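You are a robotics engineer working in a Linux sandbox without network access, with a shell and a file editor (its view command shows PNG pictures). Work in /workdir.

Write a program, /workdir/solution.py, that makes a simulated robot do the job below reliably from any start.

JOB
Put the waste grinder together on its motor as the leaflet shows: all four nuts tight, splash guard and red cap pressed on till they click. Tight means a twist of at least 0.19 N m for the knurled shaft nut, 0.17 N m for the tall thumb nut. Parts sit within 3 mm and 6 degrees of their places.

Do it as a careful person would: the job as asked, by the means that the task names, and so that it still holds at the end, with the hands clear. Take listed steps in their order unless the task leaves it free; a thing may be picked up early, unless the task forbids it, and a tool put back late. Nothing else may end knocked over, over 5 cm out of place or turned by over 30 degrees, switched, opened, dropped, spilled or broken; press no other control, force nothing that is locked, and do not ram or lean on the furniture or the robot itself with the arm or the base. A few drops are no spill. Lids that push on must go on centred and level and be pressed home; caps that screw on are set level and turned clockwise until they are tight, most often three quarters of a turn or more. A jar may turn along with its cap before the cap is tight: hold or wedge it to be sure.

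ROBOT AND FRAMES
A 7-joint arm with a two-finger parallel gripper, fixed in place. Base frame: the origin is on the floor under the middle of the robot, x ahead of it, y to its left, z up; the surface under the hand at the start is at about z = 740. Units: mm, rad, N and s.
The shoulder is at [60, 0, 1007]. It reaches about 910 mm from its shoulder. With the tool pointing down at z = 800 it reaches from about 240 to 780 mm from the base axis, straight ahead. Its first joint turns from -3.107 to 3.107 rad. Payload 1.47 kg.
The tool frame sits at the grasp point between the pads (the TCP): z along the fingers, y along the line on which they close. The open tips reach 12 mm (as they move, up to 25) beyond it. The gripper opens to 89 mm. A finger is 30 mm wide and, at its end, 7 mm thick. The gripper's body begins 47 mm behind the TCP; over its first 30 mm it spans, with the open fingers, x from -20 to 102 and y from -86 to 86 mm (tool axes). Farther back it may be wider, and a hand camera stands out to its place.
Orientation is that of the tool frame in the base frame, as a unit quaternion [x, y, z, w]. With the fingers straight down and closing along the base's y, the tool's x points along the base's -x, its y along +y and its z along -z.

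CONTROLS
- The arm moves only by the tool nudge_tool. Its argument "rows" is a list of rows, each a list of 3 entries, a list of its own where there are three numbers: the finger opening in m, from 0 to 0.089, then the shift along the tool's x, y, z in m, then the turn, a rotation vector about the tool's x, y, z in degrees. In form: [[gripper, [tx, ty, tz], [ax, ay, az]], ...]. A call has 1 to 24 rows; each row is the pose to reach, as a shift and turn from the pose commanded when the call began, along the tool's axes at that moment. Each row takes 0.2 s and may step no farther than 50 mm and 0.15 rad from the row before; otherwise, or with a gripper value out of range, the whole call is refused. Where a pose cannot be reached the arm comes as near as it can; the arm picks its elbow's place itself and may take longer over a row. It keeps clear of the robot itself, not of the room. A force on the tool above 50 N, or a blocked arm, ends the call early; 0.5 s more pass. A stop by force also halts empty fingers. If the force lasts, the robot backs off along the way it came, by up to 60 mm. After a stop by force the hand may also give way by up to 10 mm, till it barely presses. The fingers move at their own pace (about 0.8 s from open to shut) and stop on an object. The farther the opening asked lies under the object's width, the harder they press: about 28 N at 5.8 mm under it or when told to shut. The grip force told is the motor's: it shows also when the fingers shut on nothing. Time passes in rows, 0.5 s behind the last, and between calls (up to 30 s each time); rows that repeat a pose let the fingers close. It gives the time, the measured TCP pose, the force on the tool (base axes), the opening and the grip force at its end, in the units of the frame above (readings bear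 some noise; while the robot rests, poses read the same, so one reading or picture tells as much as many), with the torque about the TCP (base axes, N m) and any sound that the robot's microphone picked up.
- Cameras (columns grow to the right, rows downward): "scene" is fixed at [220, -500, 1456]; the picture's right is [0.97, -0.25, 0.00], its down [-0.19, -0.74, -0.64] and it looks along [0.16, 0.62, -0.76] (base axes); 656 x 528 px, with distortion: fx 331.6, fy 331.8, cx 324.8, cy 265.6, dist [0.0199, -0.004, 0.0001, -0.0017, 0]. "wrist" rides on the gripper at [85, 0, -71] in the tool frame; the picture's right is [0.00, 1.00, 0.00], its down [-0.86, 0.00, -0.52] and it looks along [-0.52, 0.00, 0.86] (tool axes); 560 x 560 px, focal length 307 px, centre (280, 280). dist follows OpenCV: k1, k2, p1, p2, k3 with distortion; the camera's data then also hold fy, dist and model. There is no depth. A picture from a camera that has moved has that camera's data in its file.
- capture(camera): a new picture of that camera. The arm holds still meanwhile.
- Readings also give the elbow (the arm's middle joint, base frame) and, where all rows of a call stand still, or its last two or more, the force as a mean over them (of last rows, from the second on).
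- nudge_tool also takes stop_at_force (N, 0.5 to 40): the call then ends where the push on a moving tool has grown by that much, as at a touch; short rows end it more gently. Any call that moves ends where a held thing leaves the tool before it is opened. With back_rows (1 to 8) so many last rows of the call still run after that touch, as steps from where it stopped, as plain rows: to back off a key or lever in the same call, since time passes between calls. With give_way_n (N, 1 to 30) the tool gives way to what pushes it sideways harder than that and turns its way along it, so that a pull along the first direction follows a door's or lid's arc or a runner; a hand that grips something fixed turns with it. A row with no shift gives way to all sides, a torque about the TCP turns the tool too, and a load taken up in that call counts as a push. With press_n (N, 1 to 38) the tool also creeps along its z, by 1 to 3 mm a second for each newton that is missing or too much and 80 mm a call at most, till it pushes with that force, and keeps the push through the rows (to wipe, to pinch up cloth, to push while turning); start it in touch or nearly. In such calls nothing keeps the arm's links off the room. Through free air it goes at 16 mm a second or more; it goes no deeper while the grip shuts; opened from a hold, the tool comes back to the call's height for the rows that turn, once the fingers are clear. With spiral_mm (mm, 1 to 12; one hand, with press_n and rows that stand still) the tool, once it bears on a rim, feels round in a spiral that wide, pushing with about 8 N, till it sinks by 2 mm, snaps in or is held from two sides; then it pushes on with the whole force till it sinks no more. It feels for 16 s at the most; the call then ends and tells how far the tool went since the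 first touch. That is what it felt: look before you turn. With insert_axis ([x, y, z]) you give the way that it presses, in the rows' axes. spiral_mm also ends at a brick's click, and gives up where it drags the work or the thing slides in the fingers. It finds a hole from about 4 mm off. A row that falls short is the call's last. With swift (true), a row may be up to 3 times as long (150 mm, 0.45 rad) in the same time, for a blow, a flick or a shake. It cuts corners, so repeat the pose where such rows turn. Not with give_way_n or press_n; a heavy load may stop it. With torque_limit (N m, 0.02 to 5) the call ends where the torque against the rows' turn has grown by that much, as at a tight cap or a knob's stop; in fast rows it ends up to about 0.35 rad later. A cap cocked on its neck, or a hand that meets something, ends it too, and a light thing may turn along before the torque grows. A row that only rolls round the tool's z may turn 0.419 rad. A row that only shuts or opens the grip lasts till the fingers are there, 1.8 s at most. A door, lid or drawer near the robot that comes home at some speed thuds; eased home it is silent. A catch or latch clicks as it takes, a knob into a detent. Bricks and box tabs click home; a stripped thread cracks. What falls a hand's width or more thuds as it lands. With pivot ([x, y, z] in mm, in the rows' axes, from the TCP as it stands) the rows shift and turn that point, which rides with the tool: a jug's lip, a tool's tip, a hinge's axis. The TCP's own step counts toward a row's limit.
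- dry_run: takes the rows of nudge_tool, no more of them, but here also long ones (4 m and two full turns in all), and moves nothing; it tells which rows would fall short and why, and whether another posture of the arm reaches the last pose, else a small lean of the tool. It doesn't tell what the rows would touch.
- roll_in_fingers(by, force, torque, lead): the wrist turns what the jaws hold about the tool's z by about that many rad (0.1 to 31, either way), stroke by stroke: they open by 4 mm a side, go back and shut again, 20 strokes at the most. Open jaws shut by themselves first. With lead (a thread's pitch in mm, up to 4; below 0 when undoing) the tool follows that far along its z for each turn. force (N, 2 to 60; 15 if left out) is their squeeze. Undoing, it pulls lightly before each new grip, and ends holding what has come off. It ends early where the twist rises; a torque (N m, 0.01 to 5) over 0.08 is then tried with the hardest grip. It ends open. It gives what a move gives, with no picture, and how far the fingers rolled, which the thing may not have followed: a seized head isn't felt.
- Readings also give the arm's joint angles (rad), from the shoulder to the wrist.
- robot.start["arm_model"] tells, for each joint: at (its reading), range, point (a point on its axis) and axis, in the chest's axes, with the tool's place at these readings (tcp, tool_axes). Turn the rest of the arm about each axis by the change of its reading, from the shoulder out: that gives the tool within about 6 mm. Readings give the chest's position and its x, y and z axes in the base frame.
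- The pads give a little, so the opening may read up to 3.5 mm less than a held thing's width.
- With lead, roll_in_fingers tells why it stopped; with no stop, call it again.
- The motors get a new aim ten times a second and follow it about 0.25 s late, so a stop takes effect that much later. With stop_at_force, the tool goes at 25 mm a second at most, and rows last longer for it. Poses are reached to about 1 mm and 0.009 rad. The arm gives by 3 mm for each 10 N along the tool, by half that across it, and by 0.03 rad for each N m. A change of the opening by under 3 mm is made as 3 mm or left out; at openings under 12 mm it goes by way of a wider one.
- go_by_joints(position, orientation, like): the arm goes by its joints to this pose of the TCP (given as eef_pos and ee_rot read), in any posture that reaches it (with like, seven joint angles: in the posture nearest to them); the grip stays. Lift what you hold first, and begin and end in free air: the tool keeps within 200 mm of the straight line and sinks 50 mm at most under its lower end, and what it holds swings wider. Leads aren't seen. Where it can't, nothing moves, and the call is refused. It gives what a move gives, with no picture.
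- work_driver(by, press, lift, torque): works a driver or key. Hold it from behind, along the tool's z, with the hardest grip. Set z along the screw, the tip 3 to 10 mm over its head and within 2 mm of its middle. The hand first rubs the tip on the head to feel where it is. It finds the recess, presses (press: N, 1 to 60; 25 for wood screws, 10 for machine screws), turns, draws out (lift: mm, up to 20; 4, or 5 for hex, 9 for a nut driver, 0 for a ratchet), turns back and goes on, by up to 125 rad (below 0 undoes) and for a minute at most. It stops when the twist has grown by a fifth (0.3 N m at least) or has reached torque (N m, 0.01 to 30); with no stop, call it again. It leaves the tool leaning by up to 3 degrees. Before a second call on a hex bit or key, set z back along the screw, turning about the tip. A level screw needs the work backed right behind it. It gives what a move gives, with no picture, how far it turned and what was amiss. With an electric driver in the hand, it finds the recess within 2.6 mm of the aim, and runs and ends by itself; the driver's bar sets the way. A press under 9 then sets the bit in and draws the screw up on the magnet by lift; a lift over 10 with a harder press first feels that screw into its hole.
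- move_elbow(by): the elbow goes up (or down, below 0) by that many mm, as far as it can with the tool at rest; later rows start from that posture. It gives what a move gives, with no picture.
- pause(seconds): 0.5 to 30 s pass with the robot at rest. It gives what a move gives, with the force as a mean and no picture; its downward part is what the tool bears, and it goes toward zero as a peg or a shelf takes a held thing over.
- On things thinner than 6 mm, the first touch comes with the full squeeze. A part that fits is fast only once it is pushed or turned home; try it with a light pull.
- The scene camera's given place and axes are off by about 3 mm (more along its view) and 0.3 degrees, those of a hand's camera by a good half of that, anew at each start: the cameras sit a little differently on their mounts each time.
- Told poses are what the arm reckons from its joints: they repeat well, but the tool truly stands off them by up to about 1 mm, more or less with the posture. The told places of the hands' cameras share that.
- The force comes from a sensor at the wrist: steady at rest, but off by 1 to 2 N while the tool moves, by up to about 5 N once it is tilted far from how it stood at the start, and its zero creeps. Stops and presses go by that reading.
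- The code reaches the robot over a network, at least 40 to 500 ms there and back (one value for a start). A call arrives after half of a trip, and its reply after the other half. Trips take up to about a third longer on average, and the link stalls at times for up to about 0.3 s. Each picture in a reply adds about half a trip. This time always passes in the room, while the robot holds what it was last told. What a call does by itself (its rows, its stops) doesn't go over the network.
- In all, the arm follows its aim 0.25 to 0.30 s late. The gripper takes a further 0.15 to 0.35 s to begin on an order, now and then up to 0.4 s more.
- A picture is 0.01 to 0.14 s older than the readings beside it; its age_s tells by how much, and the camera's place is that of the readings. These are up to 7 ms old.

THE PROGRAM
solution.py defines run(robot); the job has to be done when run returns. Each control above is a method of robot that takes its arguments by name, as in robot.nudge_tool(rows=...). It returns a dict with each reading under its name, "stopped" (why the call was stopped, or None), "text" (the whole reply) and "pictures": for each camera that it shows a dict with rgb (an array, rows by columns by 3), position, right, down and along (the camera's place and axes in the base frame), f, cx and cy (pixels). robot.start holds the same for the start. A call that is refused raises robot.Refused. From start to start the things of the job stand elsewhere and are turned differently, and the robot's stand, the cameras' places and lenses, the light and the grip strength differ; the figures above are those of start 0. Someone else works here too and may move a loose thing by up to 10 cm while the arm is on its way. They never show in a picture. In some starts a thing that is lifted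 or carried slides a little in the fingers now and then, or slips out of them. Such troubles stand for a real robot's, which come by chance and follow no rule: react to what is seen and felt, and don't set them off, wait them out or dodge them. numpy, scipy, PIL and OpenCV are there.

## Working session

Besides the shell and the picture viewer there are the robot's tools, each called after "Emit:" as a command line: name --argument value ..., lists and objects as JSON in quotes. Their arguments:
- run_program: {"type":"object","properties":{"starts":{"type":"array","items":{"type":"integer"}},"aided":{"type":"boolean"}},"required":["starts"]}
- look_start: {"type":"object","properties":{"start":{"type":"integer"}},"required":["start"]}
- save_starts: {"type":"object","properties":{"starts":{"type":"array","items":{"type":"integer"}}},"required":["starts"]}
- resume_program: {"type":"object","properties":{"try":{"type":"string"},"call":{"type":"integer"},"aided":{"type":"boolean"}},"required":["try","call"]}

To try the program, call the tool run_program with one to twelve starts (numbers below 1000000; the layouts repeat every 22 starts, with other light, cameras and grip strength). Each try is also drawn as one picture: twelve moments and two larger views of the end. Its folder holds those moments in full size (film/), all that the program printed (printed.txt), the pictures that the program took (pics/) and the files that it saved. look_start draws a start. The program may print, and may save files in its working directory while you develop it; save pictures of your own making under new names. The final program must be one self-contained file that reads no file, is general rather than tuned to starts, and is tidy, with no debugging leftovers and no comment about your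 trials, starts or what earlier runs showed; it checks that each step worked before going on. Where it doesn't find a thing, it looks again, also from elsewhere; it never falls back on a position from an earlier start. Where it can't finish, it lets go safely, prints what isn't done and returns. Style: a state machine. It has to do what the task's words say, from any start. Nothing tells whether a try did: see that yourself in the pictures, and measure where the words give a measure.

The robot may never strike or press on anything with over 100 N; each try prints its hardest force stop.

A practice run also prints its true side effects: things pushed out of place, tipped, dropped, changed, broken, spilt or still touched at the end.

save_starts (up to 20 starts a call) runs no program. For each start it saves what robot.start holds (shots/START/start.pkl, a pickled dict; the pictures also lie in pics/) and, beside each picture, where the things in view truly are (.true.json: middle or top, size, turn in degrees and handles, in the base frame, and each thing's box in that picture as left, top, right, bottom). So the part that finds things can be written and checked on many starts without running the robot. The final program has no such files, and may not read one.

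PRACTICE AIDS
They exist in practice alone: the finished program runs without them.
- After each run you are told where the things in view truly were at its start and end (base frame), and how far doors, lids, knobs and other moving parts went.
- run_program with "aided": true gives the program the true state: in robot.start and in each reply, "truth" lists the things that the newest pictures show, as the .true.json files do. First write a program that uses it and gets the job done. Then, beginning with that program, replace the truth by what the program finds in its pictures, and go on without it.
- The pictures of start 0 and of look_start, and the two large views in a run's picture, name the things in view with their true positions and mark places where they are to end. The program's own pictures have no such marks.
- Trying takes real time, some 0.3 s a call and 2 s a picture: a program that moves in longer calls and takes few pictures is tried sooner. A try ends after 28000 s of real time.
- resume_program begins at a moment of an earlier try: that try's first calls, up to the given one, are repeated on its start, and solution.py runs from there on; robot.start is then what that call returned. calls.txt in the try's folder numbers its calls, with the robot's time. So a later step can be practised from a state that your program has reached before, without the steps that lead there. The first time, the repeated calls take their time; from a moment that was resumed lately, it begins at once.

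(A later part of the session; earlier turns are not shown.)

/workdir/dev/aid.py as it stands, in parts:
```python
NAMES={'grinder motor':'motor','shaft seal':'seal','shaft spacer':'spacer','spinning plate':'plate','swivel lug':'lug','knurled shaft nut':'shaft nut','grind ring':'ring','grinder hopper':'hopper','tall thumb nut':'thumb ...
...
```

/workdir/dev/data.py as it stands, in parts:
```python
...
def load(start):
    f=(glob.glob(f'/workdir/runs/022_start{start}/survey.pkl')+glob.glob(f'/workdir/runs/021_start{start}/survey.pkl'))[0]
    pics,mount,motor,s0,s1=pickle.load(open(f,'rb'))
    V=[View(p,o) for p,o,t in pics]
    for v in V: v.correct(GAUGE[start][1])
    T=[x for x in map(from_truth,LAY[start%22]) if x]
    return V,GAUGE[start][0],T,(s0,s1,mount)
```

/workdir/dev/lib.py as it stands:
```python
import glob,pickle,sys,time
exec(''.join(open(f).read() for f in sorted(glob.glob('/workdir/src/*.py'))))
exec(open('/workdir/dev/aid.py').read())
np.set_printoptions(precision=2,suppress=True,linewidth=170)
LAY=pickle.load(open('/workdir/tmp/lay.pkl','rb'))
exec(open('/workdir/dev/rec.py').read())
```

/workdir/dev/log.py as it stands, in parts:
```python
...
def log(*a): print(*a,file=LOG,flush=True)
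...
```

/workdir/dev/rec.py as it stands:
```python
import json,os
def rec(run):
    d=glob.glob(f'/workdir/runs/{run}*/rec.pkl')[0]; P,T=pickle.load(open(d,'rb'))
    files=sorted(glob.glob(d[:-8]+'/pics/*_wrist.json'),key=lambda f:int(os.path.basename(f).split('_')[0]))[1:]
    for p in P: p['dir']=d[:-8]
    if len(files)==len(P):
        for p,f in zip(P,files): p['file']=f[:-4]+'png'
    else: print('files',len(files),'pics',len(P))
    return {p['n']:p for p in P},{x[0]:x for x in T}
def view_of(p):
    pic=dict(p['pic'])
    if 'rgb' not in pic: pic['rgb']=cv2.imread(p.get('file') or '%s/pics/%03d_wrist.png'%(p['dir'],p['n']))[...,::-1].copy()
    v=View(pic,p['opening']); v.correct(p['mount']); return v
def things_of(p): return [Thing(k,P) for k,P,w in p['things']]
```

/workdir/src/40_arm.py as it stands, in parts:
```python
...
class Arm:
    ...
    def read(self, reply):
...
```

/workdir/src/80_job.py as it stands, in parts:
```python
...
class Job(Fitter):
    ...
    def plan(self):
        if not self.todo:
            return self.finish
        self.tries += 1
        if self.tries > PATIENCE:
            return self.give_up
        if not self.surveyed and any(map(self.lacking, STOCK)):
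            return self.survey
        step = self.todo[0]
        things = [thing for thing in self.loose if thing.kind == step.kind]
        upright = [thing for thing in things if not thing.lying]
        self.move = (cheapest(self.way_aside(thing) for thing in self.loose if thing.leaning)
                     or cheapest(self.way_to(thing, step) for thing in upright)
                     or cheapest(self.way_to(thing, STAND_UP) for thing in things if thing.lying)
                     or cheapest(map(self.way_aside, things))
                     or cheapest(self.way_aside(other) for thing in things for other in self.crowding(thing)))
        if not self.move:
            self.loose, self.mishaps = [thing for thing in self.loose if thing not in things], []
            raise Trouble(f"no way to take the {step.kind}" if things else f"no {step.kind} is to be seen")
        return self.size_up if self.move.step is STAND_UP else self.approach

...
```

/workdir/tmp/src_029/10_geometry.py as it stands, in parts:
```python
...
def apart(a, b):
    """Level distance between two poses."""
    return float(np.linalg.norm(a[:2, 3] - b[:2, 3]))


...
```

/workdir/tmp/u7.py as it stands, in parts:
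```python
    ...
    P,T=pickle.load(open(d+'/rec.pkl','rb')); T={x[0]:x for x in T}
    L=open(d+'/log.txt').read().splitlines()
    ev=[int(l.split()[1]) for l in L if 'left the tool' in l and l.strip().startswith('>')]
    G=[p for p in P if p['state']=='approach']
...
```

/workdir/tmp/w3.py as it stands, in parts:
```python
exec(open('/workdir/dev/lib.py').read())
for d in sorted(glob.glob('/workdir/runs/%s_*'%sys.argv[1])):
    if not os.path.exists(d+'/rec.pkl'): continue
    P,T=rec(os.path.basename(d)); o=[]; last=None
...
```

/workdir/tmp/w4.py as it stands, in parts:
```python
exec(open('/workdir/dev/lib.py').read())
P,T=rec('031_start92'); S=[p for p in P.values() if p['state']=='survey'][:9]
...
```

View /workdir/tmp/a.png

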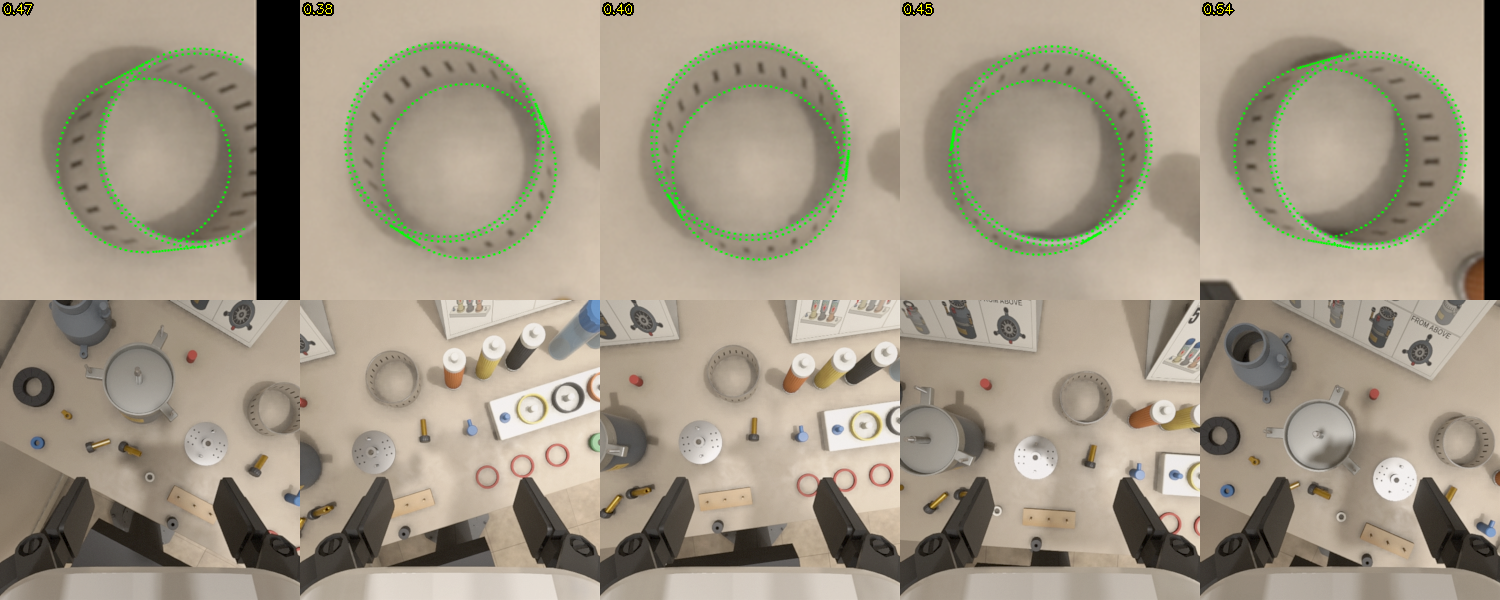

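```bash
cd /workdir && cat > tmp/w5.py <<'E'
exec(open('/workdir/dev/lib.py').read())
for d in sorted(sum((glob.glob('/workdir/runs/%s_*'%a) for a in sys.argv[1:]),[])):
    if not os.path.exists(d+'/rec.pkl'): continue
    P,T=pickle.load(open(d+'/rec.pkl','rb')); T={x[0]:x for x in T}
    L=open(d+'/log.txt').read().splitlines()
    ev=[int(l.split()[1]) for l in L if 'left the tool' in l and l.strip().startswith('>')]
    G=[p for p in P if p['state']=='approach']; last=-9
    for n in ev:
        g=[p for p in G if p['n']<n][-1]; x=T[n]
        if any(p['state']=='align' and g['n']<p['n']<n for p in P) or n-last<3: continue
        last=n; m=[Q for k,Q,w in g['things'] if k=='motor'][0]
        nx=[p for p in P if p['n']>n and p['state']=='survey'][:9]
        c=[t for p in nx for t in p['truth'] or [] if NAMES.get(t['name'])==g['target'][0]]
        t=min(c,key=lambda t:np.linalg.norm(np.array(t['centre'][:2])-x[2][:2,3]),default=None)
        print(d[-11:].replace('start',''),g['target'][0],'| to motor %d h %d'%(apart(x[2],m),x[2][2,3]-740),'|',t and 'off %d z %d tilt %s'%(np.linalg.norm(np.array(t['centre'][:2])-x[2][:2,3]),t['centre'][2]-740,t.get('tilt')))
E
python3 tmp/w5.py 027 029 031
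```

```text
027_57 hopper | to motor 221 h 244 | off 50 z 41 tilt 0
027_57 cap | to motor 303 h 194 | off 221 z 9 tilt 0
027_59 lug | to motor 109 h 209 | off 7 z 6 tilt 0
027_59 lug | to motor 110 h 155 | off 30 z 6 tilt 0
027_59 shaft nut | to motor 191 h 207 | off 25 z 8 tilt 0
027_59 shaft nut | to motor 192 h 162 | off 0 z 8 tilt 0
027_60 thumb nut | to motor 211 h 237 | off 167 z 10 tilt 82
027_64 lug | to motor 251 h 204 | off 52 z 5 tilt 180
027_64 lug | to motor 297 h 164 | off 267 z 130 tilt 0
027_65 lug | to motor 114 h 166 | off 45 z 6 tilt 0
029_47 plate | to motor 212 h 62 | off 1 z 8 tilt 0
029_47 lug | to motor 167 h 210 | off 44 z 6 tilt 0
029_47 lug | to motor 133 h 164 | off 47 z 6 tilt 0
029_50 ring | to motor 179 h 122 | off 72 z 20 tilt 0
029_50 ring | to motor 54 h 234 | off 273 z 57 tilt 90
029_55 seal | to motor 130 h 199 | off 2 z 4 tilt 0
029_55 hopper | to motor 181 h 229 | off 36 z 41 tilt 0
029_57 plate | to motor 215 h 62 | off 1 z 8 tilt 0
029_59 hopper | to motor 219 h 114 | off 10 z 41 tilt 0
029_59 thumb nut | to motor 235 h 127 | off 1 z 35 tilt 0
029_59 cap | to motor 211 h 154 | off 34 z 9 tilt 0
029_61 lug | to motor 152 h 97 | off 13 z 6 tilt 0
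029_61 ring | to motor 102 h 122 | off 60 z 20 tilt 0
031_47 shaft nut | to motor 174 h 99 | off 7 z 8 tilt 0
031_47 thumb nut | to motor 122 h 294 | off 2 z 27 tilt 0
031_61 lug | to motor 33 h 204 | off 71 z 130 tilt 0
031_66 thumb nut | to motor 142 h 126 | off 47 z 10 tilt 82
031_67 thumb nut | to motor 341 h 85 | off 17 z 27 tilt 180
031_67 thumb nut | to motor 300 h 65 | off 119 z 27 tilt 180
031_71 plate | to motor 205 h 61 | off 0 z 8 tilt 0
031_76 thumb nut | to motor 358 h 79 | off 28 z 10 tilt 82
031_87 lug | to motor 114 h 103 | off 3 z 6 tilt 0
031_87 lug | to motor 136 h 212 | off 35 z 5 tilt 180
031_87 thumb nut | to motor 161 h 295 | off 2 z 27 tilt 0
```

```bash
cd /workdir && cp -r src tmp/src_031 && sed -n '20,90p' src/10_geometry.py | grep -v '^$' && grep -n "class Dots" -A22 src/10_geometry.py && grep -n "class Tube" -A14 src/10_geometry.py
```

```text
    """A step did not work; the state machine looks again and goes on from what it sees."""
# ---------------------------------------------------------------- poses
def unit(v):
    v = np.asarray(v, float)
    return v / np.maximum(np.linalg.norm(v, axis=-1, keepdims=True), 1e-9)
def wrap(angle):
    return (angle + math.pi) % TURN - math.pi
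def shift(x=0.0, y=0.0, z=0.0):
    x, y, z = np.broadcast_arrays(x, y, z)
    pose = np.tile(np.eye(4), x.shape + (1, 1))
    pose[..., :3, 3] = np.stack([x, y, z], -1)
    return pose
def about(axis, angle):
    angle = np.asarray(angle, float)
    i, j = (axis + 1) % 3, (axis + 2) % 3
    pose = np.tile(np.eye(4), angle.shape + (1, 1))
    pose[..., i, i] = pose[..., j, j] = np.cos(angle)
    pose[..., j, i] = np.sin(angle)
    pose[..., i, j] = -np.sin(angle)
    return pose
def rx(angle):
    return about(0, angle)
def ry(angle):
    return about(1, angle)
def rz(angle):
    return about(2, angle)
def inv(pose):
    return np.linalg.inv(pose)
def twist(step):
    """The pose for three shifts and a rotation vector."""
    pose = shift(*step[:3])
    pose[:3, :3] = Rotation.from_rotvec(step[3:]).as_matrix()
    return pose
def untwist(pose):
    return np.r_[pose[:3, 3], Rotation.from_matrix(pose[:3, :3]).as_rotvec()]
def apply(pose, points):
    """Points (n x 3) moved by a pose or by each of a stack of poses."""
    return points @ np.swapaxes(pose[..., :3, :3], -1, -2) + pose[..., None, :3, 3]
def heading_of(pose):
    return math.atan2(pose[1, 0], pose[0, 0])
def tilt_of(pose):
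    return math.acos(np.clip(pose[2, 2], -1, 1))
188:class Dots:
189-    """Round marks on a level face; they show in pictures and are in nothing's way."""
190-
191-    def __init__(self, radius, xs, ys, z):
192-        self.radius, self.spots = radius, np.array([(x, y, z) for x in xs for y in ys], float)
193-        self.middle, self.size = self.spots.mean(0), 0.0
194-
195-    def distance(self, points):
196-        return np.full(points.shape[:-1], np.inf)
197-
198-    def edges(self, eye):
199-        out = rz(circle(8))[:, :3, 0]
200-        tangents = np.tile(np.cross([0, 0, 1], out), (len(self.spots), 1))
201-        return (self.spots[:, None] + self.radius * out).reshape(-1, 3), tangents
113:class Tube:
114-    """An upright cylinder or cone, with or without a bore."""
115-
116-    def __init__(self, radius, low, high, bore=0.0, x=0.0, y=0.0, top=None):
117-        self.radius, self.low, self.high, self.bore = radius, low, high, bore
118-        self.top = radius if top is None else top
119-        self.foot = np.array([x, y, 0.0])
120-        self.middle = np.array([x, y, (low + high) / 2])
121-        self.size = math.hypot(radius, (high - low) / 2)
122-
123-    def radius_at(self, z):
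124-        return self.radius + (self.top - self.radius) * (z - self.low) / (self.high - self.low)
125-
126-    def distance(self, points):
127-        r = np.hypot(points[..., 0] - self.foot[0], points[..., 1] - self.foot[1])
```

```bash
cd /workdir; wc -l src/*; cat src/10_geometry.py src/20_parts.py
```

```text
  201 src/10_geometry.py
   84 src/20_parts.py
  187 src/30_view.py
  193 src/35_find.py
  191 src/40_arm.py
  186 src/50_plan.py
  104 src/60_hand.py
  164 src/70_look.py
  408 src/80_job.py
 1718 total
"""Puts the waste grinder together on its motor, in the order of its leaflet.

Lengths are in mm and angles in rad. A pose is a 4 x 4 matrix; most helpers take stacks of them.
The bench frame sits under the motor's axis, with x toward the rear stud and z up.
"""
import math
from dataclasses import dataclass, field, replace
from functools import cached_property
from itertools import islice

import cv2
import numpy as np
from scipy.spatial.transform import Rotation

TABLE = 740.0
TURN = 2 * math.pi


class Trouble(Exception):
    """A step did not work; the state machine looks again and goes on from what it sees."""


# ---------------------------------------------------------------- poses

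def unit(v):
    v = np.asarray(v, float)
    return v / np.maximum(np.linalg.norm(v, axis=-1, keepdims=True), 1e-9)


def wrap(angle):
    return (angle + math.pi) % TURN - math.pi


def shift(x=0.0, y=0.0, z=0.0):
    x, y, z = np.broadcast_arrays(x, y, z)
    pose = np.tile(np.eye(4), x.shape + (1, 1))
    pose[..., :3, 3] = np.stack([x, y, z], -1)
    return pose


def about(axis, angle):
    angle = np.asarray(angle, float)
    i, j = (axis + 1) % 3, (axis + 2) % 3
    pose = np.tile(np.eye(4), angle.shape + (1, 1))
    pose[..., i, i] = pose[..., j, j] = np.cos(angle)
    pose[..., j, i] = np.sin(angle)
    pose[..., i, j] = -np.sin(angle)
    return pose


def rx(angle):
    return about(0, angle)


def ry(angle):
    return about(1, angle)


def rz(angle):
    return about(2, angle)


def inv(pose):
    return np.linalg.inv(pose)


def twist(step):
    """The pose for three shifts and a rotation vector."""
    pose = shift(*step[:3])
    pose[:3, :3] = Rotation.from_rotvec(step[3:]).as_matrix()
    return pose


def untwist(pose):
    return np.r_[pose[:3, 3], Rotation.from_matrix(pose[:3, :3]).as_rotvec()]


def apply(pose, points):
    """Points (n x 3) moved by a pose or by each of a stack of poses."""
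    return points @ np.swapaxes(pose[..., :3, :3], -1, -2) + pose[..., None, :3, 3]


def heading_of(pose):
    return math.atan2(pose[1, 0], pose[0, 0])


def tilt_of(pose):
    return math.acos(np.clip(pose[2, 2], -1, 1))


def apart(a, b):
    """Level distance between two poses."""
    return float(np.linalg.norm(a[:2, 3] - b[:2, 3]))


def circle(count):
    return np.arange(count) * TURN / count


def turned(tools, centre, angle):
    """The tool poses, turned clockwise about the plumb line through `centre`."""
    foot = shift(*np.moveaxis(centre, -1, 0))
    return foot @ rz(-np.asarray(angle)) @ inv(foot) @ tools


def facing(heading, lean=0.0):
    """The tool with its camera toward `heading`, and its fingers leaning that way from straight down."""
    return rz(heading) @ ry(-np.asarray(lean)) @ rx(math.pi)


# ---------------------------------------------------------------- solids

class Tube:
    """An upright cylinder or cone, with or without a bore."""

    def __init__(self, radius, low, high, bore=0.0, x=0.0, y=0.0, top=None):
        self.radius, self.low, self.high, self.bore = radius, low, high, bore
        self.top = radius if top is None else top
        self.foot = np.array([x, y, 0.0])
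        self.middle = np.array([x, y, (low + high) / 2])
        self.size = math.hypot(radius, (high - low) / 2)

    def radius_at(self, z):
        return self.radius + (self.top - self.radius) * (z - self.low) / (self.high - self.low)

    def distance(self, points):
        r = np.hypot(points[..., 0] - self.foot[0], points[..., 1] - self.foot[1])
        z = points[..., 2]
        slope = math.cos(math.atan2(self.top - self.radius, self.high - self.low))
        side = (r - self.radius_at(np.clip(z, self.low, self.high))) * slope
        if self.bore:
            side = np.maximum(side, self.bore - r)
        end = np.maximum(self.low - z, z - self.high)
        return np.hypot(np.maximum(side, 0), np.maximum(end, 0)) + np.minimum(np.maximum(side, end), 0)

    def edges(self, eye):
        """Points and tangents on the rims, and on the contour as seen from `eye`."""
        rims = [(self.radius, self.low), (self.top, self.high)]
        if self.bore:
            rims += [(self.bore, self.low), (self.bore, self.high)]
        points, tangents = [], []
        for radius, z in rims:
            a = circle(int(np.clip(radius * 3, 12, 100)))
            points.append(self.foot + np.stack([radius * np.cos(a), radius * np.sin(a), z + 0 * a], 1))
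            tangents.append(np.stack([-np.sin(a), np.cos(a), 0 * a], 1))
        ray = eye - self.foot
        graze = self.radius_at(ray[2]) / max(math.hypot(ray[0], ray[1]), 1e-6)
        count = int((self.high - self.low) / 2.5)
        if abs(graze) < 1 and count:
            along = (np.arange(count)[:, None] + 0.5) / count
            for side in (1, -1):
                a = math.atan2(ray[1], ray[0]) + side * math.acos(graze)
                out = np.array([math.cos(a), math.sin(a), 0])
                line = out * (self.top - self.radius) + [0, 0, self.high - self.low]
                points.append(self.foot + out * self.radius + [0, 0, self.low] + along * line)
                tangents.append(np.tile(unit(line), (count, 1)))
        return np.vstack(points), np.vstack(tangents)


class Bar:
    """A box between the given x, y and z limits of its own frame."""

    def __init__(self, xs, ys, zs, frame=np.eye(4)):
        self.low, self.high = np.array([xs, ys, zs], float).T
        self.frame, self.back = frame, inv(frame)
        self.middle = apply(frame, (self.low + self.high)[None] / 2)[0]
        self.size = np.linalg.norm(self.high - self.low) / 2

    def distance(self, points):
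        local = points @ self.back[:3, :3].T + self.back[:3, 3]
        out = np.maximum(self.low - local, local - self.high)
        return np.linalg.norm(np.maximum(out, 0), axis=-1) + np.minimum(out.max(-1), 0)

    def edges(self, eye):
        points, tangents = [], []
        span = self.high - self.low
        for axis in range(3):
            count = int(min(span[axis] / 2, 30))
            for corner in ((0, 0), (0, 1), (1, 0), (1, 1)):
                share = np.zeros((count, 3))
                share[:, axis] = (np.arange(count) + 1) / (count + 1)
                share[:, [(axis + 1) % 3, (axis + 2) % 3]] = corner
                points.append(self.low + share * span)
                tangents.append(np.tile(self.frame[:3, axis], (count, 1)))
        return apply(self.frame, np.vstack(points)), np.vstack(tangents)


class Dots:
    """Round marks on a level face; they show in pictures and are in nothing's way."""

    def __init__(self, radius, xs, ys, z):
        self.radius, self.spots = radius, np.array([(x, y, z) for x in xs for y in ys], float)
        self.middle, self.size = self.spots.mean(0), 0.0

    def distance(self, points):
        return np.full(points.shape[:-1], np.inf)

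    def edges(self, eye):
        out = rz(circle(8))[:, :3, 0]
        tangents = np.tile(np.cross([0, 0, 1], out), (len(self.spots), 1))
        return (self.spots[:, None] + self.radius * out).reshape(-1, 3), tangents


# ---------------------------------------------------------------- the parts

EARS = (0.0, math.radians(110), -math.radians(110))
STUD_CIRCLE, PIN_CIRCLE, INLET_CIRCLE, PEG_PITCH = 82.0, 33.0, 66.0, 42.0
FLOOR, RIM, STUD_TOP, SHAFT_TOP = 103.0, 115.0, 136.0, 148.0
STUDS = [(STUD_CIRCLE * math.cos(a), STUD_CIRCLE * math.sin(a)) for a in EARS]

SOLIDS = {
    "motor": [Tube(62, 97, RIM, 59), Tube(59, 0, FLOOR), Tube(6, FLOOR, 135), Tube(3.6, 135, SHAFT_TOP)]
    + [Bar((61, 91), (-8.7, 8.7), (107, RIM), rz(a)) for a in EARS]
    + [Tube(3, RIM, STUD_TOP, 0, x, y) for x, y in STUDS],
    "seal": [Tube(15, 0, 9, 6.3)],
    "spacer": [Tube(11, 0, 10, 6.3)],
    "plate": [Tube(52, 0, 4), Tube(13, 4, 16.5, 6.3)]
    + [Tube(3.2, 4, 16.5, 0, x) for x in (PIN_CIRCLE, -PIN_CIRCLE)]
    + [Dots(2.2, (-16, 0, 16), ys, 4) for ys in ((28, 40), (-28, -40))],
    "lug": [Tube(8, 0, 11, 4), Bar((6, 16.6), (-5.3, 5.3), (0, 11))],
    "shaft nut": [Tube(12.8, 0, 16, 4.2)],
    "ring": [Tube(57, 0, 40, 54.2)],
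    "hopper": [Tube(62, 0, 34), Tube(62, 34, 66, 36, top=39.5), Tube(39.5, 66, 81.5, 36),
               Tube(11, 50, 54.5, 0, -INLET_CIRCLE), Tube(7.6, 54.5, 70.3, 0, -INLET_CIRCLE)]
    + [Bar((61, 75), (-7.8, 7.8), (0, 5), rz(a)) for a in EARS]
    + [Tube(9.7, 0, 5, 3.8, x, y) for x, y in STUDS],
    "thumb nut": [Tube(7, 0, 40, 3.6), Tube(12.5, 40, 53.6)],
    "guard": [Tube(45, 0, 11.7, 40), Tube(45, 11.7, 14.7, 22)],
    "cap": [Tube(11, 0, 18.6)],
    "holder": [Bar((-62, 62), (-20, 20), (0, 8.5))]
    + [Tube(2.7, 8.5, 22, 0, x) for x in (-PEG_PITCH, 0, PEG_PITCH)],
    "leaflet": [Bar((0, 2), (-210, 210), (0, 310), ry(math.radians(31.5)))],
    "easel": [Bar((35, 195), (-210, 210), (0, 50)), Bar((90, 195), (-210, 210), (0, 140))],
    # The wall and the next job's things, in the bench frame.
    "room": [Bar((-900, 900), (347, 700), (-700, 900)),
             Bar((0, 200), (-900, -428), (0, 310), shift(180) @ ry(math.radians(31.5))),
             Bar((57, 105), (-900, -392), (0, 112)), Bar((-244, -12), (-900, -395), (0, 34)),
             Bar((-244, 57), (-900, -460), (0, 45))],
}
STOCK = {"hopper": 1, "plate": 1, "ring": 1, "guard": 1, "holder": 1, "thumb nut": 3,
         "seal": 1, "cap": 1, "shaft nut": 1, "spacer": 1, "lug": 2}
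ROUND = ("seal", "spacer", "shaft nut", "ring", "thumb nut", "guard", "cap")
PEGS = shift(np.array([-PEG_PITCH, 0, PEG_PITCH]), 0, 8.5)
LYING = shift(-27, 0, 6.9) @ ry(math.radians(82))


@dataclass(eq=False)
class Thing:
    """A part at a pose; `score` and `seen` tell how well and on how many edge points it matched a picture."""
    kind: str
    pose: np.ndarray
    score: float = 1.0
    seen: int = 0

    @property
    def solids(self):
        return SOLIDS[self.kind]

    @property
    def bounds(self):
        """The middle and the radius of a ball round it."""
        middle = np.mean([solid.middle for solid in self.solids], 0)
        size = max(np.linalg.norm(solid.middle - middle) + solid.size for solid in self.solids)
        return apply(self.pose, middle[None])[0], size

    @property
    def skin(self):
        """Points on its rims and corners."""
        return apply(self.pose, np.vstack([solid.edges(solid.middle)[0][::4] for solid in self.solids]))

    @property
    def lying(self):
        return tilt_of(self.pose) > 0.8

    @property
    def leaning(self):
        return self.lying and abs(tilt_of(self.pose) - tilt_of(LYING)) > 0.1

    @property
    def heading(self):
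        return math.atan2(self.pose[1, 2], self.pose[0, 2]) if self.lying else heading_of(self.pose)

    def distance(self, points):
        local = apply(inv(self.pose), points)
        return np.min([solid.distance(local) for solid in self.solids], 0)
```

```bash
cd /workdir; cat src/30_view.py src/35_find.py
```

```text
# ---------------------------------------------------------------- pictures

CAMERA = np.array([[0, -0.856, -0.517, 85.0], [1, 0, 0, 0], [0, -0.517, 0.856, -70.3], [0, 0, 0, 1]])
RAY_STEPS = np.r_[0.6, 1.3, 2:20:1.5, 20:170:4.0]


def knuckle_angle(opening):
    """How far the links that carry the fingers are swung out."""
    return math.asin((opening / 2 - 9) / 55)


def tip_reach(opening):
    """How far the fingertips stand beyond the TCP; they swing out as the fingers close."""
    return 55 * math.cos(knuckle_angle(opening)) - 29.7


def in_sight(points, solids, eye):
    """Which points the solids don't hide from `eye`."""
    rays = points[:, None] + unit(eye - points)[:, None] * RAY_STEPS[:, None]
    return np.all([solid.distance(rays).min(1) > -0.001 for solid in solids], 0)


def outline(solids, eye):
    """Points and tangents of the edges that show from `eye`."""
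    points, tangents = map(np.vstack, zip(*(solid.edges(eye) for solid in solids)))
    shown = in_sight(points, solids, eye)
    return points[shown], tangents[shown]


class View:
    """A picture of the wrist camera, with the camera's pose."""

    def __init__(self, picture, opening):
        self.rgb = picture["rgb"]
        self.focus, self.centre = picture["f"], np.array([picture["cx"], picture["cy"]])
        self.told = shift(*picture["position"])
        axes = np.array([picture["right"], picture["down"], picture["along"]])
        self.told[:3, :3] = Rotation.from_matrix(axes.T).as_matrix()
        self.smooth = cv2.GaussianBlur(self.rgb.astype(np.float32), (0, 0), 0.7)
        self.free = self.beside_fingers(opening)
        self.correct(np.eye(4))

    def correct(self, mount):
        """Sets how the camera truly sits, against where it is said to sit."""
        self.pose = self.told @ mount
        self.back, self.eye = inv(self.pose), self.pose[:3, 3]

    @cached_property
    def field(self):
        return cv2.GaussianBlur(edge_field(self.smooth, self.free), (0, 0), 1.0)

    def beside_fingers(self, opening):
        free = np.ones(self.rgb.shape[:2], np.uint8)
        free[505:] = 0
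        blocks = [(15, 0, 6.5, 18, 0), (15, 0, 13, 45, 16), (18, 2, 20, 62, 40), (18, 0, 55, 85, 58)]
        for side in (1, -1):
            for half, inner, outer, far, near in blocks:
                corners = np.array([[x, side * (opening / 2 + y), tip_reach(opening) - z]
                                    for x in (half, -half) for y in (inner, outer) for z in (far, near)])
                local = apply(inv(CAMERA), corners)
                pixels = self.centre + self.focus * local[:, :2] / local[:, 2:]
                cv2.fillConvexPoly(free, cv2.convexHull(pixels.astype(np.int32)), 0)
        return cv2.erode(free, np.ones((13, 13), np.uint8), borderValue=0)

    def beside(self, things, level):
        """The pixels in which neither the fingers nor the things hide what lies at a level over the table."""
        free = self.free.copy()
        for thing in things:
            for solid in thing.solids:
                points = apply(thing.pose, solid.edges(solid.middle)[0])
                if points[:, 2].max() > TABLE + min(level - 2, 12) and apply(self.back, points)[:, 2].min() > 10:
                    cv2.fillConvexPoly(free, cv2.convexHull(self.project(points).astype(np.int32)), 0)
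        return free

    def project(self, points):
        local = points @ self.back[:3, :3].T + self.back[:3, 3]
        return self.centre + self.focus * local[..., :2] / np.maximum(local[..., 2:], 1e-3)

    def on_plane(self, pixels, z):
        """Where the pixels' rays meet the level plane at height z."""
        pixels = np.asarray(pixels, float)
        rays = np.concatenate([(pixels - self.centre) / self.focus, np.ones(pixels.shape[:-1] + (1,))], -1)
        rays = rays @ self.pose[:3, :3].T
        return self.eye + rays * (z - self.eye[2]) / np.minimum(rays[..., 2:], -1e-3)

    @staticmethod
    def sample(image, pixels):
        pixels = np.clip(pixels, -9, 9999).astype(np.float32)
        grid = pixels.reshape(len(pixels), -1, 2)
        values = cv2.remap(image, grid[..., 0], grid[..., 1], cv2.INTER_LINEAR)
        return values.reshape(pixels.shape[:-1] + image.shape[2:])

    def colour(self, points):
        """The logarithm of the middling colour at the points, or None if few of them show."""
        pixels = self.project(points)
        pixels = pixels[self.sample(self.free, pixels) > 0]
        return np.log(np.median(self.sample(self.smooth, pixels), 0) + 3) if len(pixels) > 4 else None

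    def match(self, points, tangents, window):
        """The nearest clear edge across each model edge: its pixel, its normal and its weight."""
        pixels = self.project(points)
        along = unit(self.project(points + 0.1 * tangents) - pixels)
        normals = along[:, ::-1] * [-1, 1]
        steps = np.arange(-window - 1.5, window + 1.6, 0.5)
        probes = pixels[:, None] + normals[:, None] * steps[:, None]
        shade = sum(self.sample(self.smooth, probes + along[:, None] * k) for k in (-1.5, 0, 1.5)) / 3
        slope = np.linalg.norm(shade[:, 2:] - shade[:, :-2], axis=2) / (shade[:, 1:-1].mean(2) + 25)
        left, middle, right, steps = slope[:, :-2], slope[:, 1:-1], slope[:, 2:], steps[2:-2]
        merit = np.sqrt(middle) * (middle >= left) * (middle > right) * np.exp(-0.5 * (steps / (0.6 * window)) ** 2)
        best = np.arange(len(points)), merit.argmax(1)
        left, middle, right = left[best], middle[best], right[best]
        offset = steps[best[1]] + np.clip(0.25 * (left - right) / np.minimum(left - 2 * middle + right, -1e-6), -1, 1)
        weights = np.clip((middle - 0.02) / 0.08, 0, 1) * (merit[best] > 0)
        return pixels + normals * offset[:, None], normals, weights

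    def edges_of(self, thing, others=()):
        """The thing's edges that this picture can show, in its own frame."""
        if not self.sample(self.free, self.project(thing.skin)).any():
            return np.zeros((2, 0, 3))
        points, tangents = outline(thing.solids, apply(inv(thing.pose), self.eye[None])[0])
        placed = apply(thing.pose, points)
        shown = self.sample(self.free, self.project(placed)) > 0
        middle, size = thing.bounds
        for other in others:
            centre, radius = other.bounds
            if np.linalg.norm(np.cross(centre - middle, unit(self.eye - middle))) > radius + size or not shown.any():
                continue
            back = inv(other.pose)
            shown[shown] = in_sight(apply(back, placed[shown]), other.solids, apply(back, self.eye[None])[0])
        return points[shown], tangents[shown]


# ---------------------------------------------------------------- fitting models to pictures

LEVEL = np.eye(4)
ON_TABLE = (30, 30, 0.03, 1e-4, 1e-4, 0.5)
MOUNT_SLACK = (1.5, 1.5, 1.5, 0.004, 0.004, 0.004)


def fit(thing, views, slack=ON_TABLE, window=8.0, others=(), axes=LEVEL, mount=None):
    """The thing, moved till its edges lie on those in the views, with the share of them that match.

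    `slack` tells how far it may shift along and turn about `axes`. With `mount`, the camera's seat is
    fitted as well, in place.
    """
    if thing.kind in ROUND and not thing.lying and axes is LEVEL:
        slack = (*slack[:5], 1e-4)
    frame = axes.copy()
    frame[:3, 3] = thing.bounds[0]
    prior = np.r_[slack, MOUNT_SLACK if mount is not None else [1e-6] * 6] ** -2.0 * 0.3
    moved, seat = replace(thing, score=0.0, seen=0), np.zeros(6) if mount is None else untwist(mount)
    total, edges = np.r_[np.zeros(6), seat], []
    for k, width in enumerate(np.r_[np.geomspace(window, 1.5, 6), 1.5]):
        for view in views if mount is not None else ():
            view.correct(mount)
        if k in (0, 3):
            edges = [(view, *view.edges_of(moved, others)) for view in views]
            edges = [each for each in edges if len(each[1]) > 5]
        if not edges:
            return moved
        slopes, misses, weights = map(np.concatenate, zip(*(misfit(*each, moved.pose, frame, width) for each in edges)))
        step = np.zeros(12)
        for _ in range(4):
            trust = weights / (1 + ((misses + slopes @ step) / (0.3 * width)) ** 2)
            step = -np.linalg.solve(slopes.T @ (slopes * trust[:, None]) + np.diag(prior),
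                                    slopes.T @ (trust * misses) + prior * total)
        total += step
        moved.pose = frame @ twist(total[:6]) @ inv(frame) @ thing.pose
        if mount is not None:
            mount[:] = twist(total[6:])
    moved.score = float(np.mean(weights * np.exp(-0.5 * (misses / 0.8) ** 2)))
    moved.seen = len(weights)
    return moved


def misfit(view, points, tangents, pose, frame, window):
    """How each edge point's miss changes with the thing's and the camera's pose; the misses; their weights."""
    points = apply(pose, points)
    found, normals, weights = view.match(points, tangents @ pose[:3, :3].T, window)
    local = apply(view.back, points)
    depth = np.maximum(local[:, 2:], 1.0)
    pull = np.c_[normals, -(normals * local[:, :2]).sum(1, keepdims=True) / depth] * view.focus / depth
    turned = pull @ view.pose[:3, :3].T @ frame[:3, :3]
    slopes = np.c_[turned, np.cross(apply(inv(frame), points), turned), -pull, -np.cross(local, pull)]
    return slopes, ((view.project(points) - found) * normals).sum(1), weights


# ---------------------------------------------------------------- finding things

ABOVE = np.array([0, 0, 1e4])


def hoop(radius, z):
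    return np.c_[radius * np.cos(circle(12)), radius * np.sin(circle(12)), np.full(12, z)]


@dataclass
class Look:
    """What marks a kind: its edges at `level`, tried in `yaws`, then all its edges in `spins`.

    Each of its `paints` pairs points on it with limits for their lightness, redness and yellowness against the table.
    """
    level: float
    paints: list
    yaws: tuple = (0.0,)
    spins: tuple = (0.0,)
    rest: np.ndarray = field(default_factory=lambda: np.eye(4))


STEEL = (-9, 9), (-0.3, 0.03), (-0.35, 0.03)
SLATE = (-9, 0.2), (-0.3, -0.04), (-0.4, -0.05)
BLACK = (-9, -0.25), (-0.25, 0.15), (-0.35, 0.12)
WHITE = (0.03, 9), (-0.25, 0.05), (-0.3, 0.05)
BRASS = (-9, 9), (-0.2, 0.4), (0.15, 9)
WOOD = (-1, 0.5), (0.02, 0.3), (0.04, 0.4)
BLUE = (-9, 9), (-9, -0.25), (-9, -0.28)
RED = (-9, 9), (0.27, 9), (-0.3, 0.25)
LOOKS = {
    "motor": Look(RIM, [], spins=circle(240)),
    "hopper": Look(81.5, [(hoop(52, 48), SLATE)], spins=circle(180)),
    "plate": Look(4, [(hoop(22, 4), STEEL)], spins=circle(90)[:45]),
    "ring": Look(40, []),
    "guard": Look(14.7, [(hoop(34, 14.7), BLACK)]),
    "holder": Look(8.5, [(hoop(14, 8.5) * [4, 1, 1], WOOD)], circle(90)[:45]),
    "thumb nut": Look(11, [(np.linspace([0, 0, 4], [0, 0, 28], 12), BRASS), (hoop(5, 47), BLACK)],
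                      circle(32), rest=LYING),
    "seal": Look(9, [(hoop(10.5, 9), BLUE)]),
    "cap": Look(18.6, [(hoop(6, 18.6), RED)]),
    "shaft nut": Look(16, [(hoop(8.5, 16), BLACK)]),
    "spacer": Look(10, [(hoop(8.6, 10), WHITE)]),
    "lug": Look(11, [(np.vstack([hoop(6, 11), np.linspace([7, 0, 11], [14, 0, 11], 6)]), BRASS)], circle(20)),
}


def edge_field(image, valid):
    """Each pixel's edge as the cosine and sine of twice its direction, scaled by its clearness."""
    gx, gy = cv2.Sobel(image, -1, 1, 0) / 8, cv2.Sobel(image, -1, 0, 1) / 8
    field = np.dstack([(gy * gy - gx * gx).sum(2), -2 * (gx * gy).sum(2)])
    size = np.linalg.norm(field, axis=2) + 1e-6
    clear = np.clip((np.sqrt(size) / (image.mean(2) + 25) - 0.015) / 0.06, 0, 1) * valid
    return field * (clear / size)[..., None].astype(np.float32)


def doubled(directions):
    x, y = np.moveaxis(unit(directions), -1, 0)
    return np.stack([x * x - y * y, 2 * x * y], -1)


def stencil(kind, yaw, grain):
    """A kernel that answers the kind's edges in a plan view."""
    look = LOOKS[kind]
    pose = rz(yaw) @ look.rest
    solids = SOLIDS[kind] if len(look.spins) == 1 else [s for s in SOLIDS[kind] if not s.middle[:2].any()]
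    points, tangents = outline(solids, apply(inv(pose), ABOVE[None])[0])
    points, tangents = apply(pose, points), tangents @ pose[:3, :3].T
    keep = (np.abs(points[:, 2] - look.level) < (16 if kind == "thumb nut" else 0.5)) & (np.abs(tangents[:, 2]) < 0.8)
    cells = np.round(points[keep, :2] / grain).astype(int)
    half = np.abs(cells).max()
    kernel = np.zeros((2 * half + 1, 2 * half + 1, 2), np.float32)
    np.add.at(kernel, (cells[:, 1] + half, cells[:, 0] + half), doubled(tangents[keep, :2]) / keep.sum())
    return kernel


def seeds(views, kind, middle, reach, others=()):
    """Poses within `reach` of `middle` at which the kind's stencil answers most in the merged views, best first."""
    look = LOOKS[kind]
    grain = max((views[0].eye[2] - TABLE - look.level) / views[0].focus, 0.9) * (1.4 if kind == "holder" else 1)
    steps = np.arange(-reach - 70, reach + 70, grain)
    plane = np.stack(np.broadcast_arrays(*np.meshgrid(middle[0] + steps, middle[1] + steps), TABLE + look.level), -1)
    fields, counts = 0, 0
    for view in views:
        pixels = view.project(plane)
        valid = view.sample(view.beside(others, look.level), pixels) > 0
        fields, counts = fields + edge_field(view.sample(view.smooth, pixels), valid), counts + valid
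    merged = (fields / (counts + 0.3)[..., None]).astype(np.float32)
    best, yaws = np.zeros((2, len(steps), len(steps)), np.float32)
    for yaw in look.yaws:
        kernel = stencil(kind, yaw, grain)
        answer = sum(cv2.filter2D(merged[..., k], -1, kernel[..., k]) for k in (0, 1))
        best, yaws = np.maximum(best, answer), np.where(answer > best, yaw, yaws)
    best *= np.abs(plane[..., :2] - middle[:2]).max(-1) < reach
    rows, columns = np.nonzero((best > 0.15) & (best >= cv2.dilate(best, np.ones((11, 11)))))
    for _, i, j in sorted(zip(best[rows, columns], rows, columns), reverse=True)[:300]:
        yield shift(*plane[i, j, :2], TABLE) @ rz(yaws[i, j]) @ look.rest


def likeliest(views, kind, poses, eye=ABOVE):
    """Of many poses, the one at which the kind's edges, as they show from `eye`, lie best on those in the views."""
    points, tangents = outline(SOLIDS[kind], eye)
    answers = np.zeros(len(poses))
    for first in range(0, len(poses), 500):
        some = slice(first, first + 500)
        starts, ends = apply(poses[some], points), apply(poses[some], points + 0.1 * tangents)
        for view in views:
            pixels = view.project(starts)
            answers[some] += (view.sample(view.field, pixels) * doubled(view.project(ends) - pixels)).sum((1, 2))
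    return poses[answers.argmax()]


def painted(thing, views):
    """Whether the thing has its kind's colours in a good share of the views that show it."""
    middle, size = thing.bounds
    around = hoop(size + 8, TABLE) + middle * [1, 1, 0]
    for points, limits in LOOKS[thing.kind].paints:
        pairs = [(view.colour(apply(thing.pose, points)), view.colour(around)) for view in views]
        ratios = [own - table for own, table in pairs if own is not None and table is not None]
        low, high = np.transpose(limits)
        votes = [np.all((low < tint) & (tint < high)) for tint in (np.r_[r.mean(), -np.diff(r)] for r in ratios)]
        if not votes or np.mean(votes) < 0.3:
            return False
    return True


def fit_lying(thing, views, others=()):
    """A thumb nut that lies flat, with one end on another thing, or tipped onto its head."""
    def merit(nut):
        gap = min([other.distance(nut.skin).min() for other in others], default=np.inf)
        possible = nut is fits[0] or nut.leaning and (gap < 3 or tilt_of(nut.pose) > 1.75)
        return nut.score + possible + 0.06 * (nut is fits[0]) - 0.2 * (gap < -3)

    middle = (thing.pose @ shift(z=27))[:2, 3]
    axes, fits = rz(thing.heading), []
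    for tilt in np.radians([82, 70, 96, 110]):
        guess = Thing(thing.kind, shift(*middle) @ axes @ ry(tilt) @ shift(z=-27))
        guess.pose = shift(z=TABLE - guess.skin[:, 2].min()) @ guess.pose
        fits.append(fit(guess, views, (20, 20, 1, 1e-4, 0.1, 0.3) if fits else ON_TABLE, 5, others, axes))
    return max(fits, key=merit)


def respin(thing, views, others):
    """The thing, fitted at the turn about its axis that suits the views best."""
    pose = likeliest(views, thing.kind, thing.pose @ rz(np.radians(np.arange(-90, 90, 2))))
    return fit(Thing(thing.kind, pose), views, window=3, others=others)


def refit(thing, views, others=(), window=5):
    """The thing, fitted anew on what it rests on."""
    if thing.lying:
        return fit_lying(thing, views, others)
    turns = circle(4) if thing.kind == "lug" else [0]
    fits = [fit(Thing(thing.kind, thing.pose @ rz(turn)), views, window=window, others=others) for turn in turns]
    if thing.kind in ("plate", "hopper"):
        fits.append(respin(fits[0], views, others))
    return max(fits, key=lambda each: each.score)


def candidates(views, kind, middle, reach, count, others=(), allowed=lambda thing: True):
    """The kind, fitted at its best seeds that have its colours; best first."""
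    def likely(pose):
        return allowed(Thing(kind, pose)) and painted(Thing(kind, pose), views)

    found = []
    for pose in islice(filter(likely, seeds(views, kind, middle, reach, others)), count):
        if len(LOOKS[kind].spins) > 1:
            pose = fit(Thing(kind, pose), views, (9, 9, 0.03, 1e-4, 1e-4, 1e-4), 3, others).pose
            pose = likeliest(views, kind, pose @ rz(LOOKS[kind].spins))
        found.append(refit(Thing(kind, pose), views, others, 3))
    return sorted(found, key=lambda each: -each.score)


def find_leaflet(views, bench):
    x, y, yaw = (each.ravel() for each in np.meshgrid(
        np.arange(160, 270, 4.0), np.arange(-170, 130, 4.0), np.radians(np.arange(-7, 7.1, 1))))
    pose = likeliest(views, "leaflet", bench @ shift(x, y) @ rz(yaw), np.array([-1e4, 0, 1e4]))
    return fit(Thing("leaflet", pose), views, window=4)


def gauge_motor(views, rough):
    """The motor and the camera's seat on the hand, from views all round it."""
    rims = [pose for view in views for pose in islice(seeds([view], "motor", rough[:3, 3], 25), 1)]
    centred = shift(*np.mean([pose - rough for pose in rims or [rough]], 0)[:3, 3]) @ rough
    fits = []
    for turn in EARS:
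        motor, mount = Thing("motor", centred @ rz(turn)), np.eye(4)
        for window in (12, 6, 3):
            motor = fit(motor, views, window=window, mount=mount)
        fits.append((motor, mount))
    return max(fits, key=lambda each: each[0].score)
```

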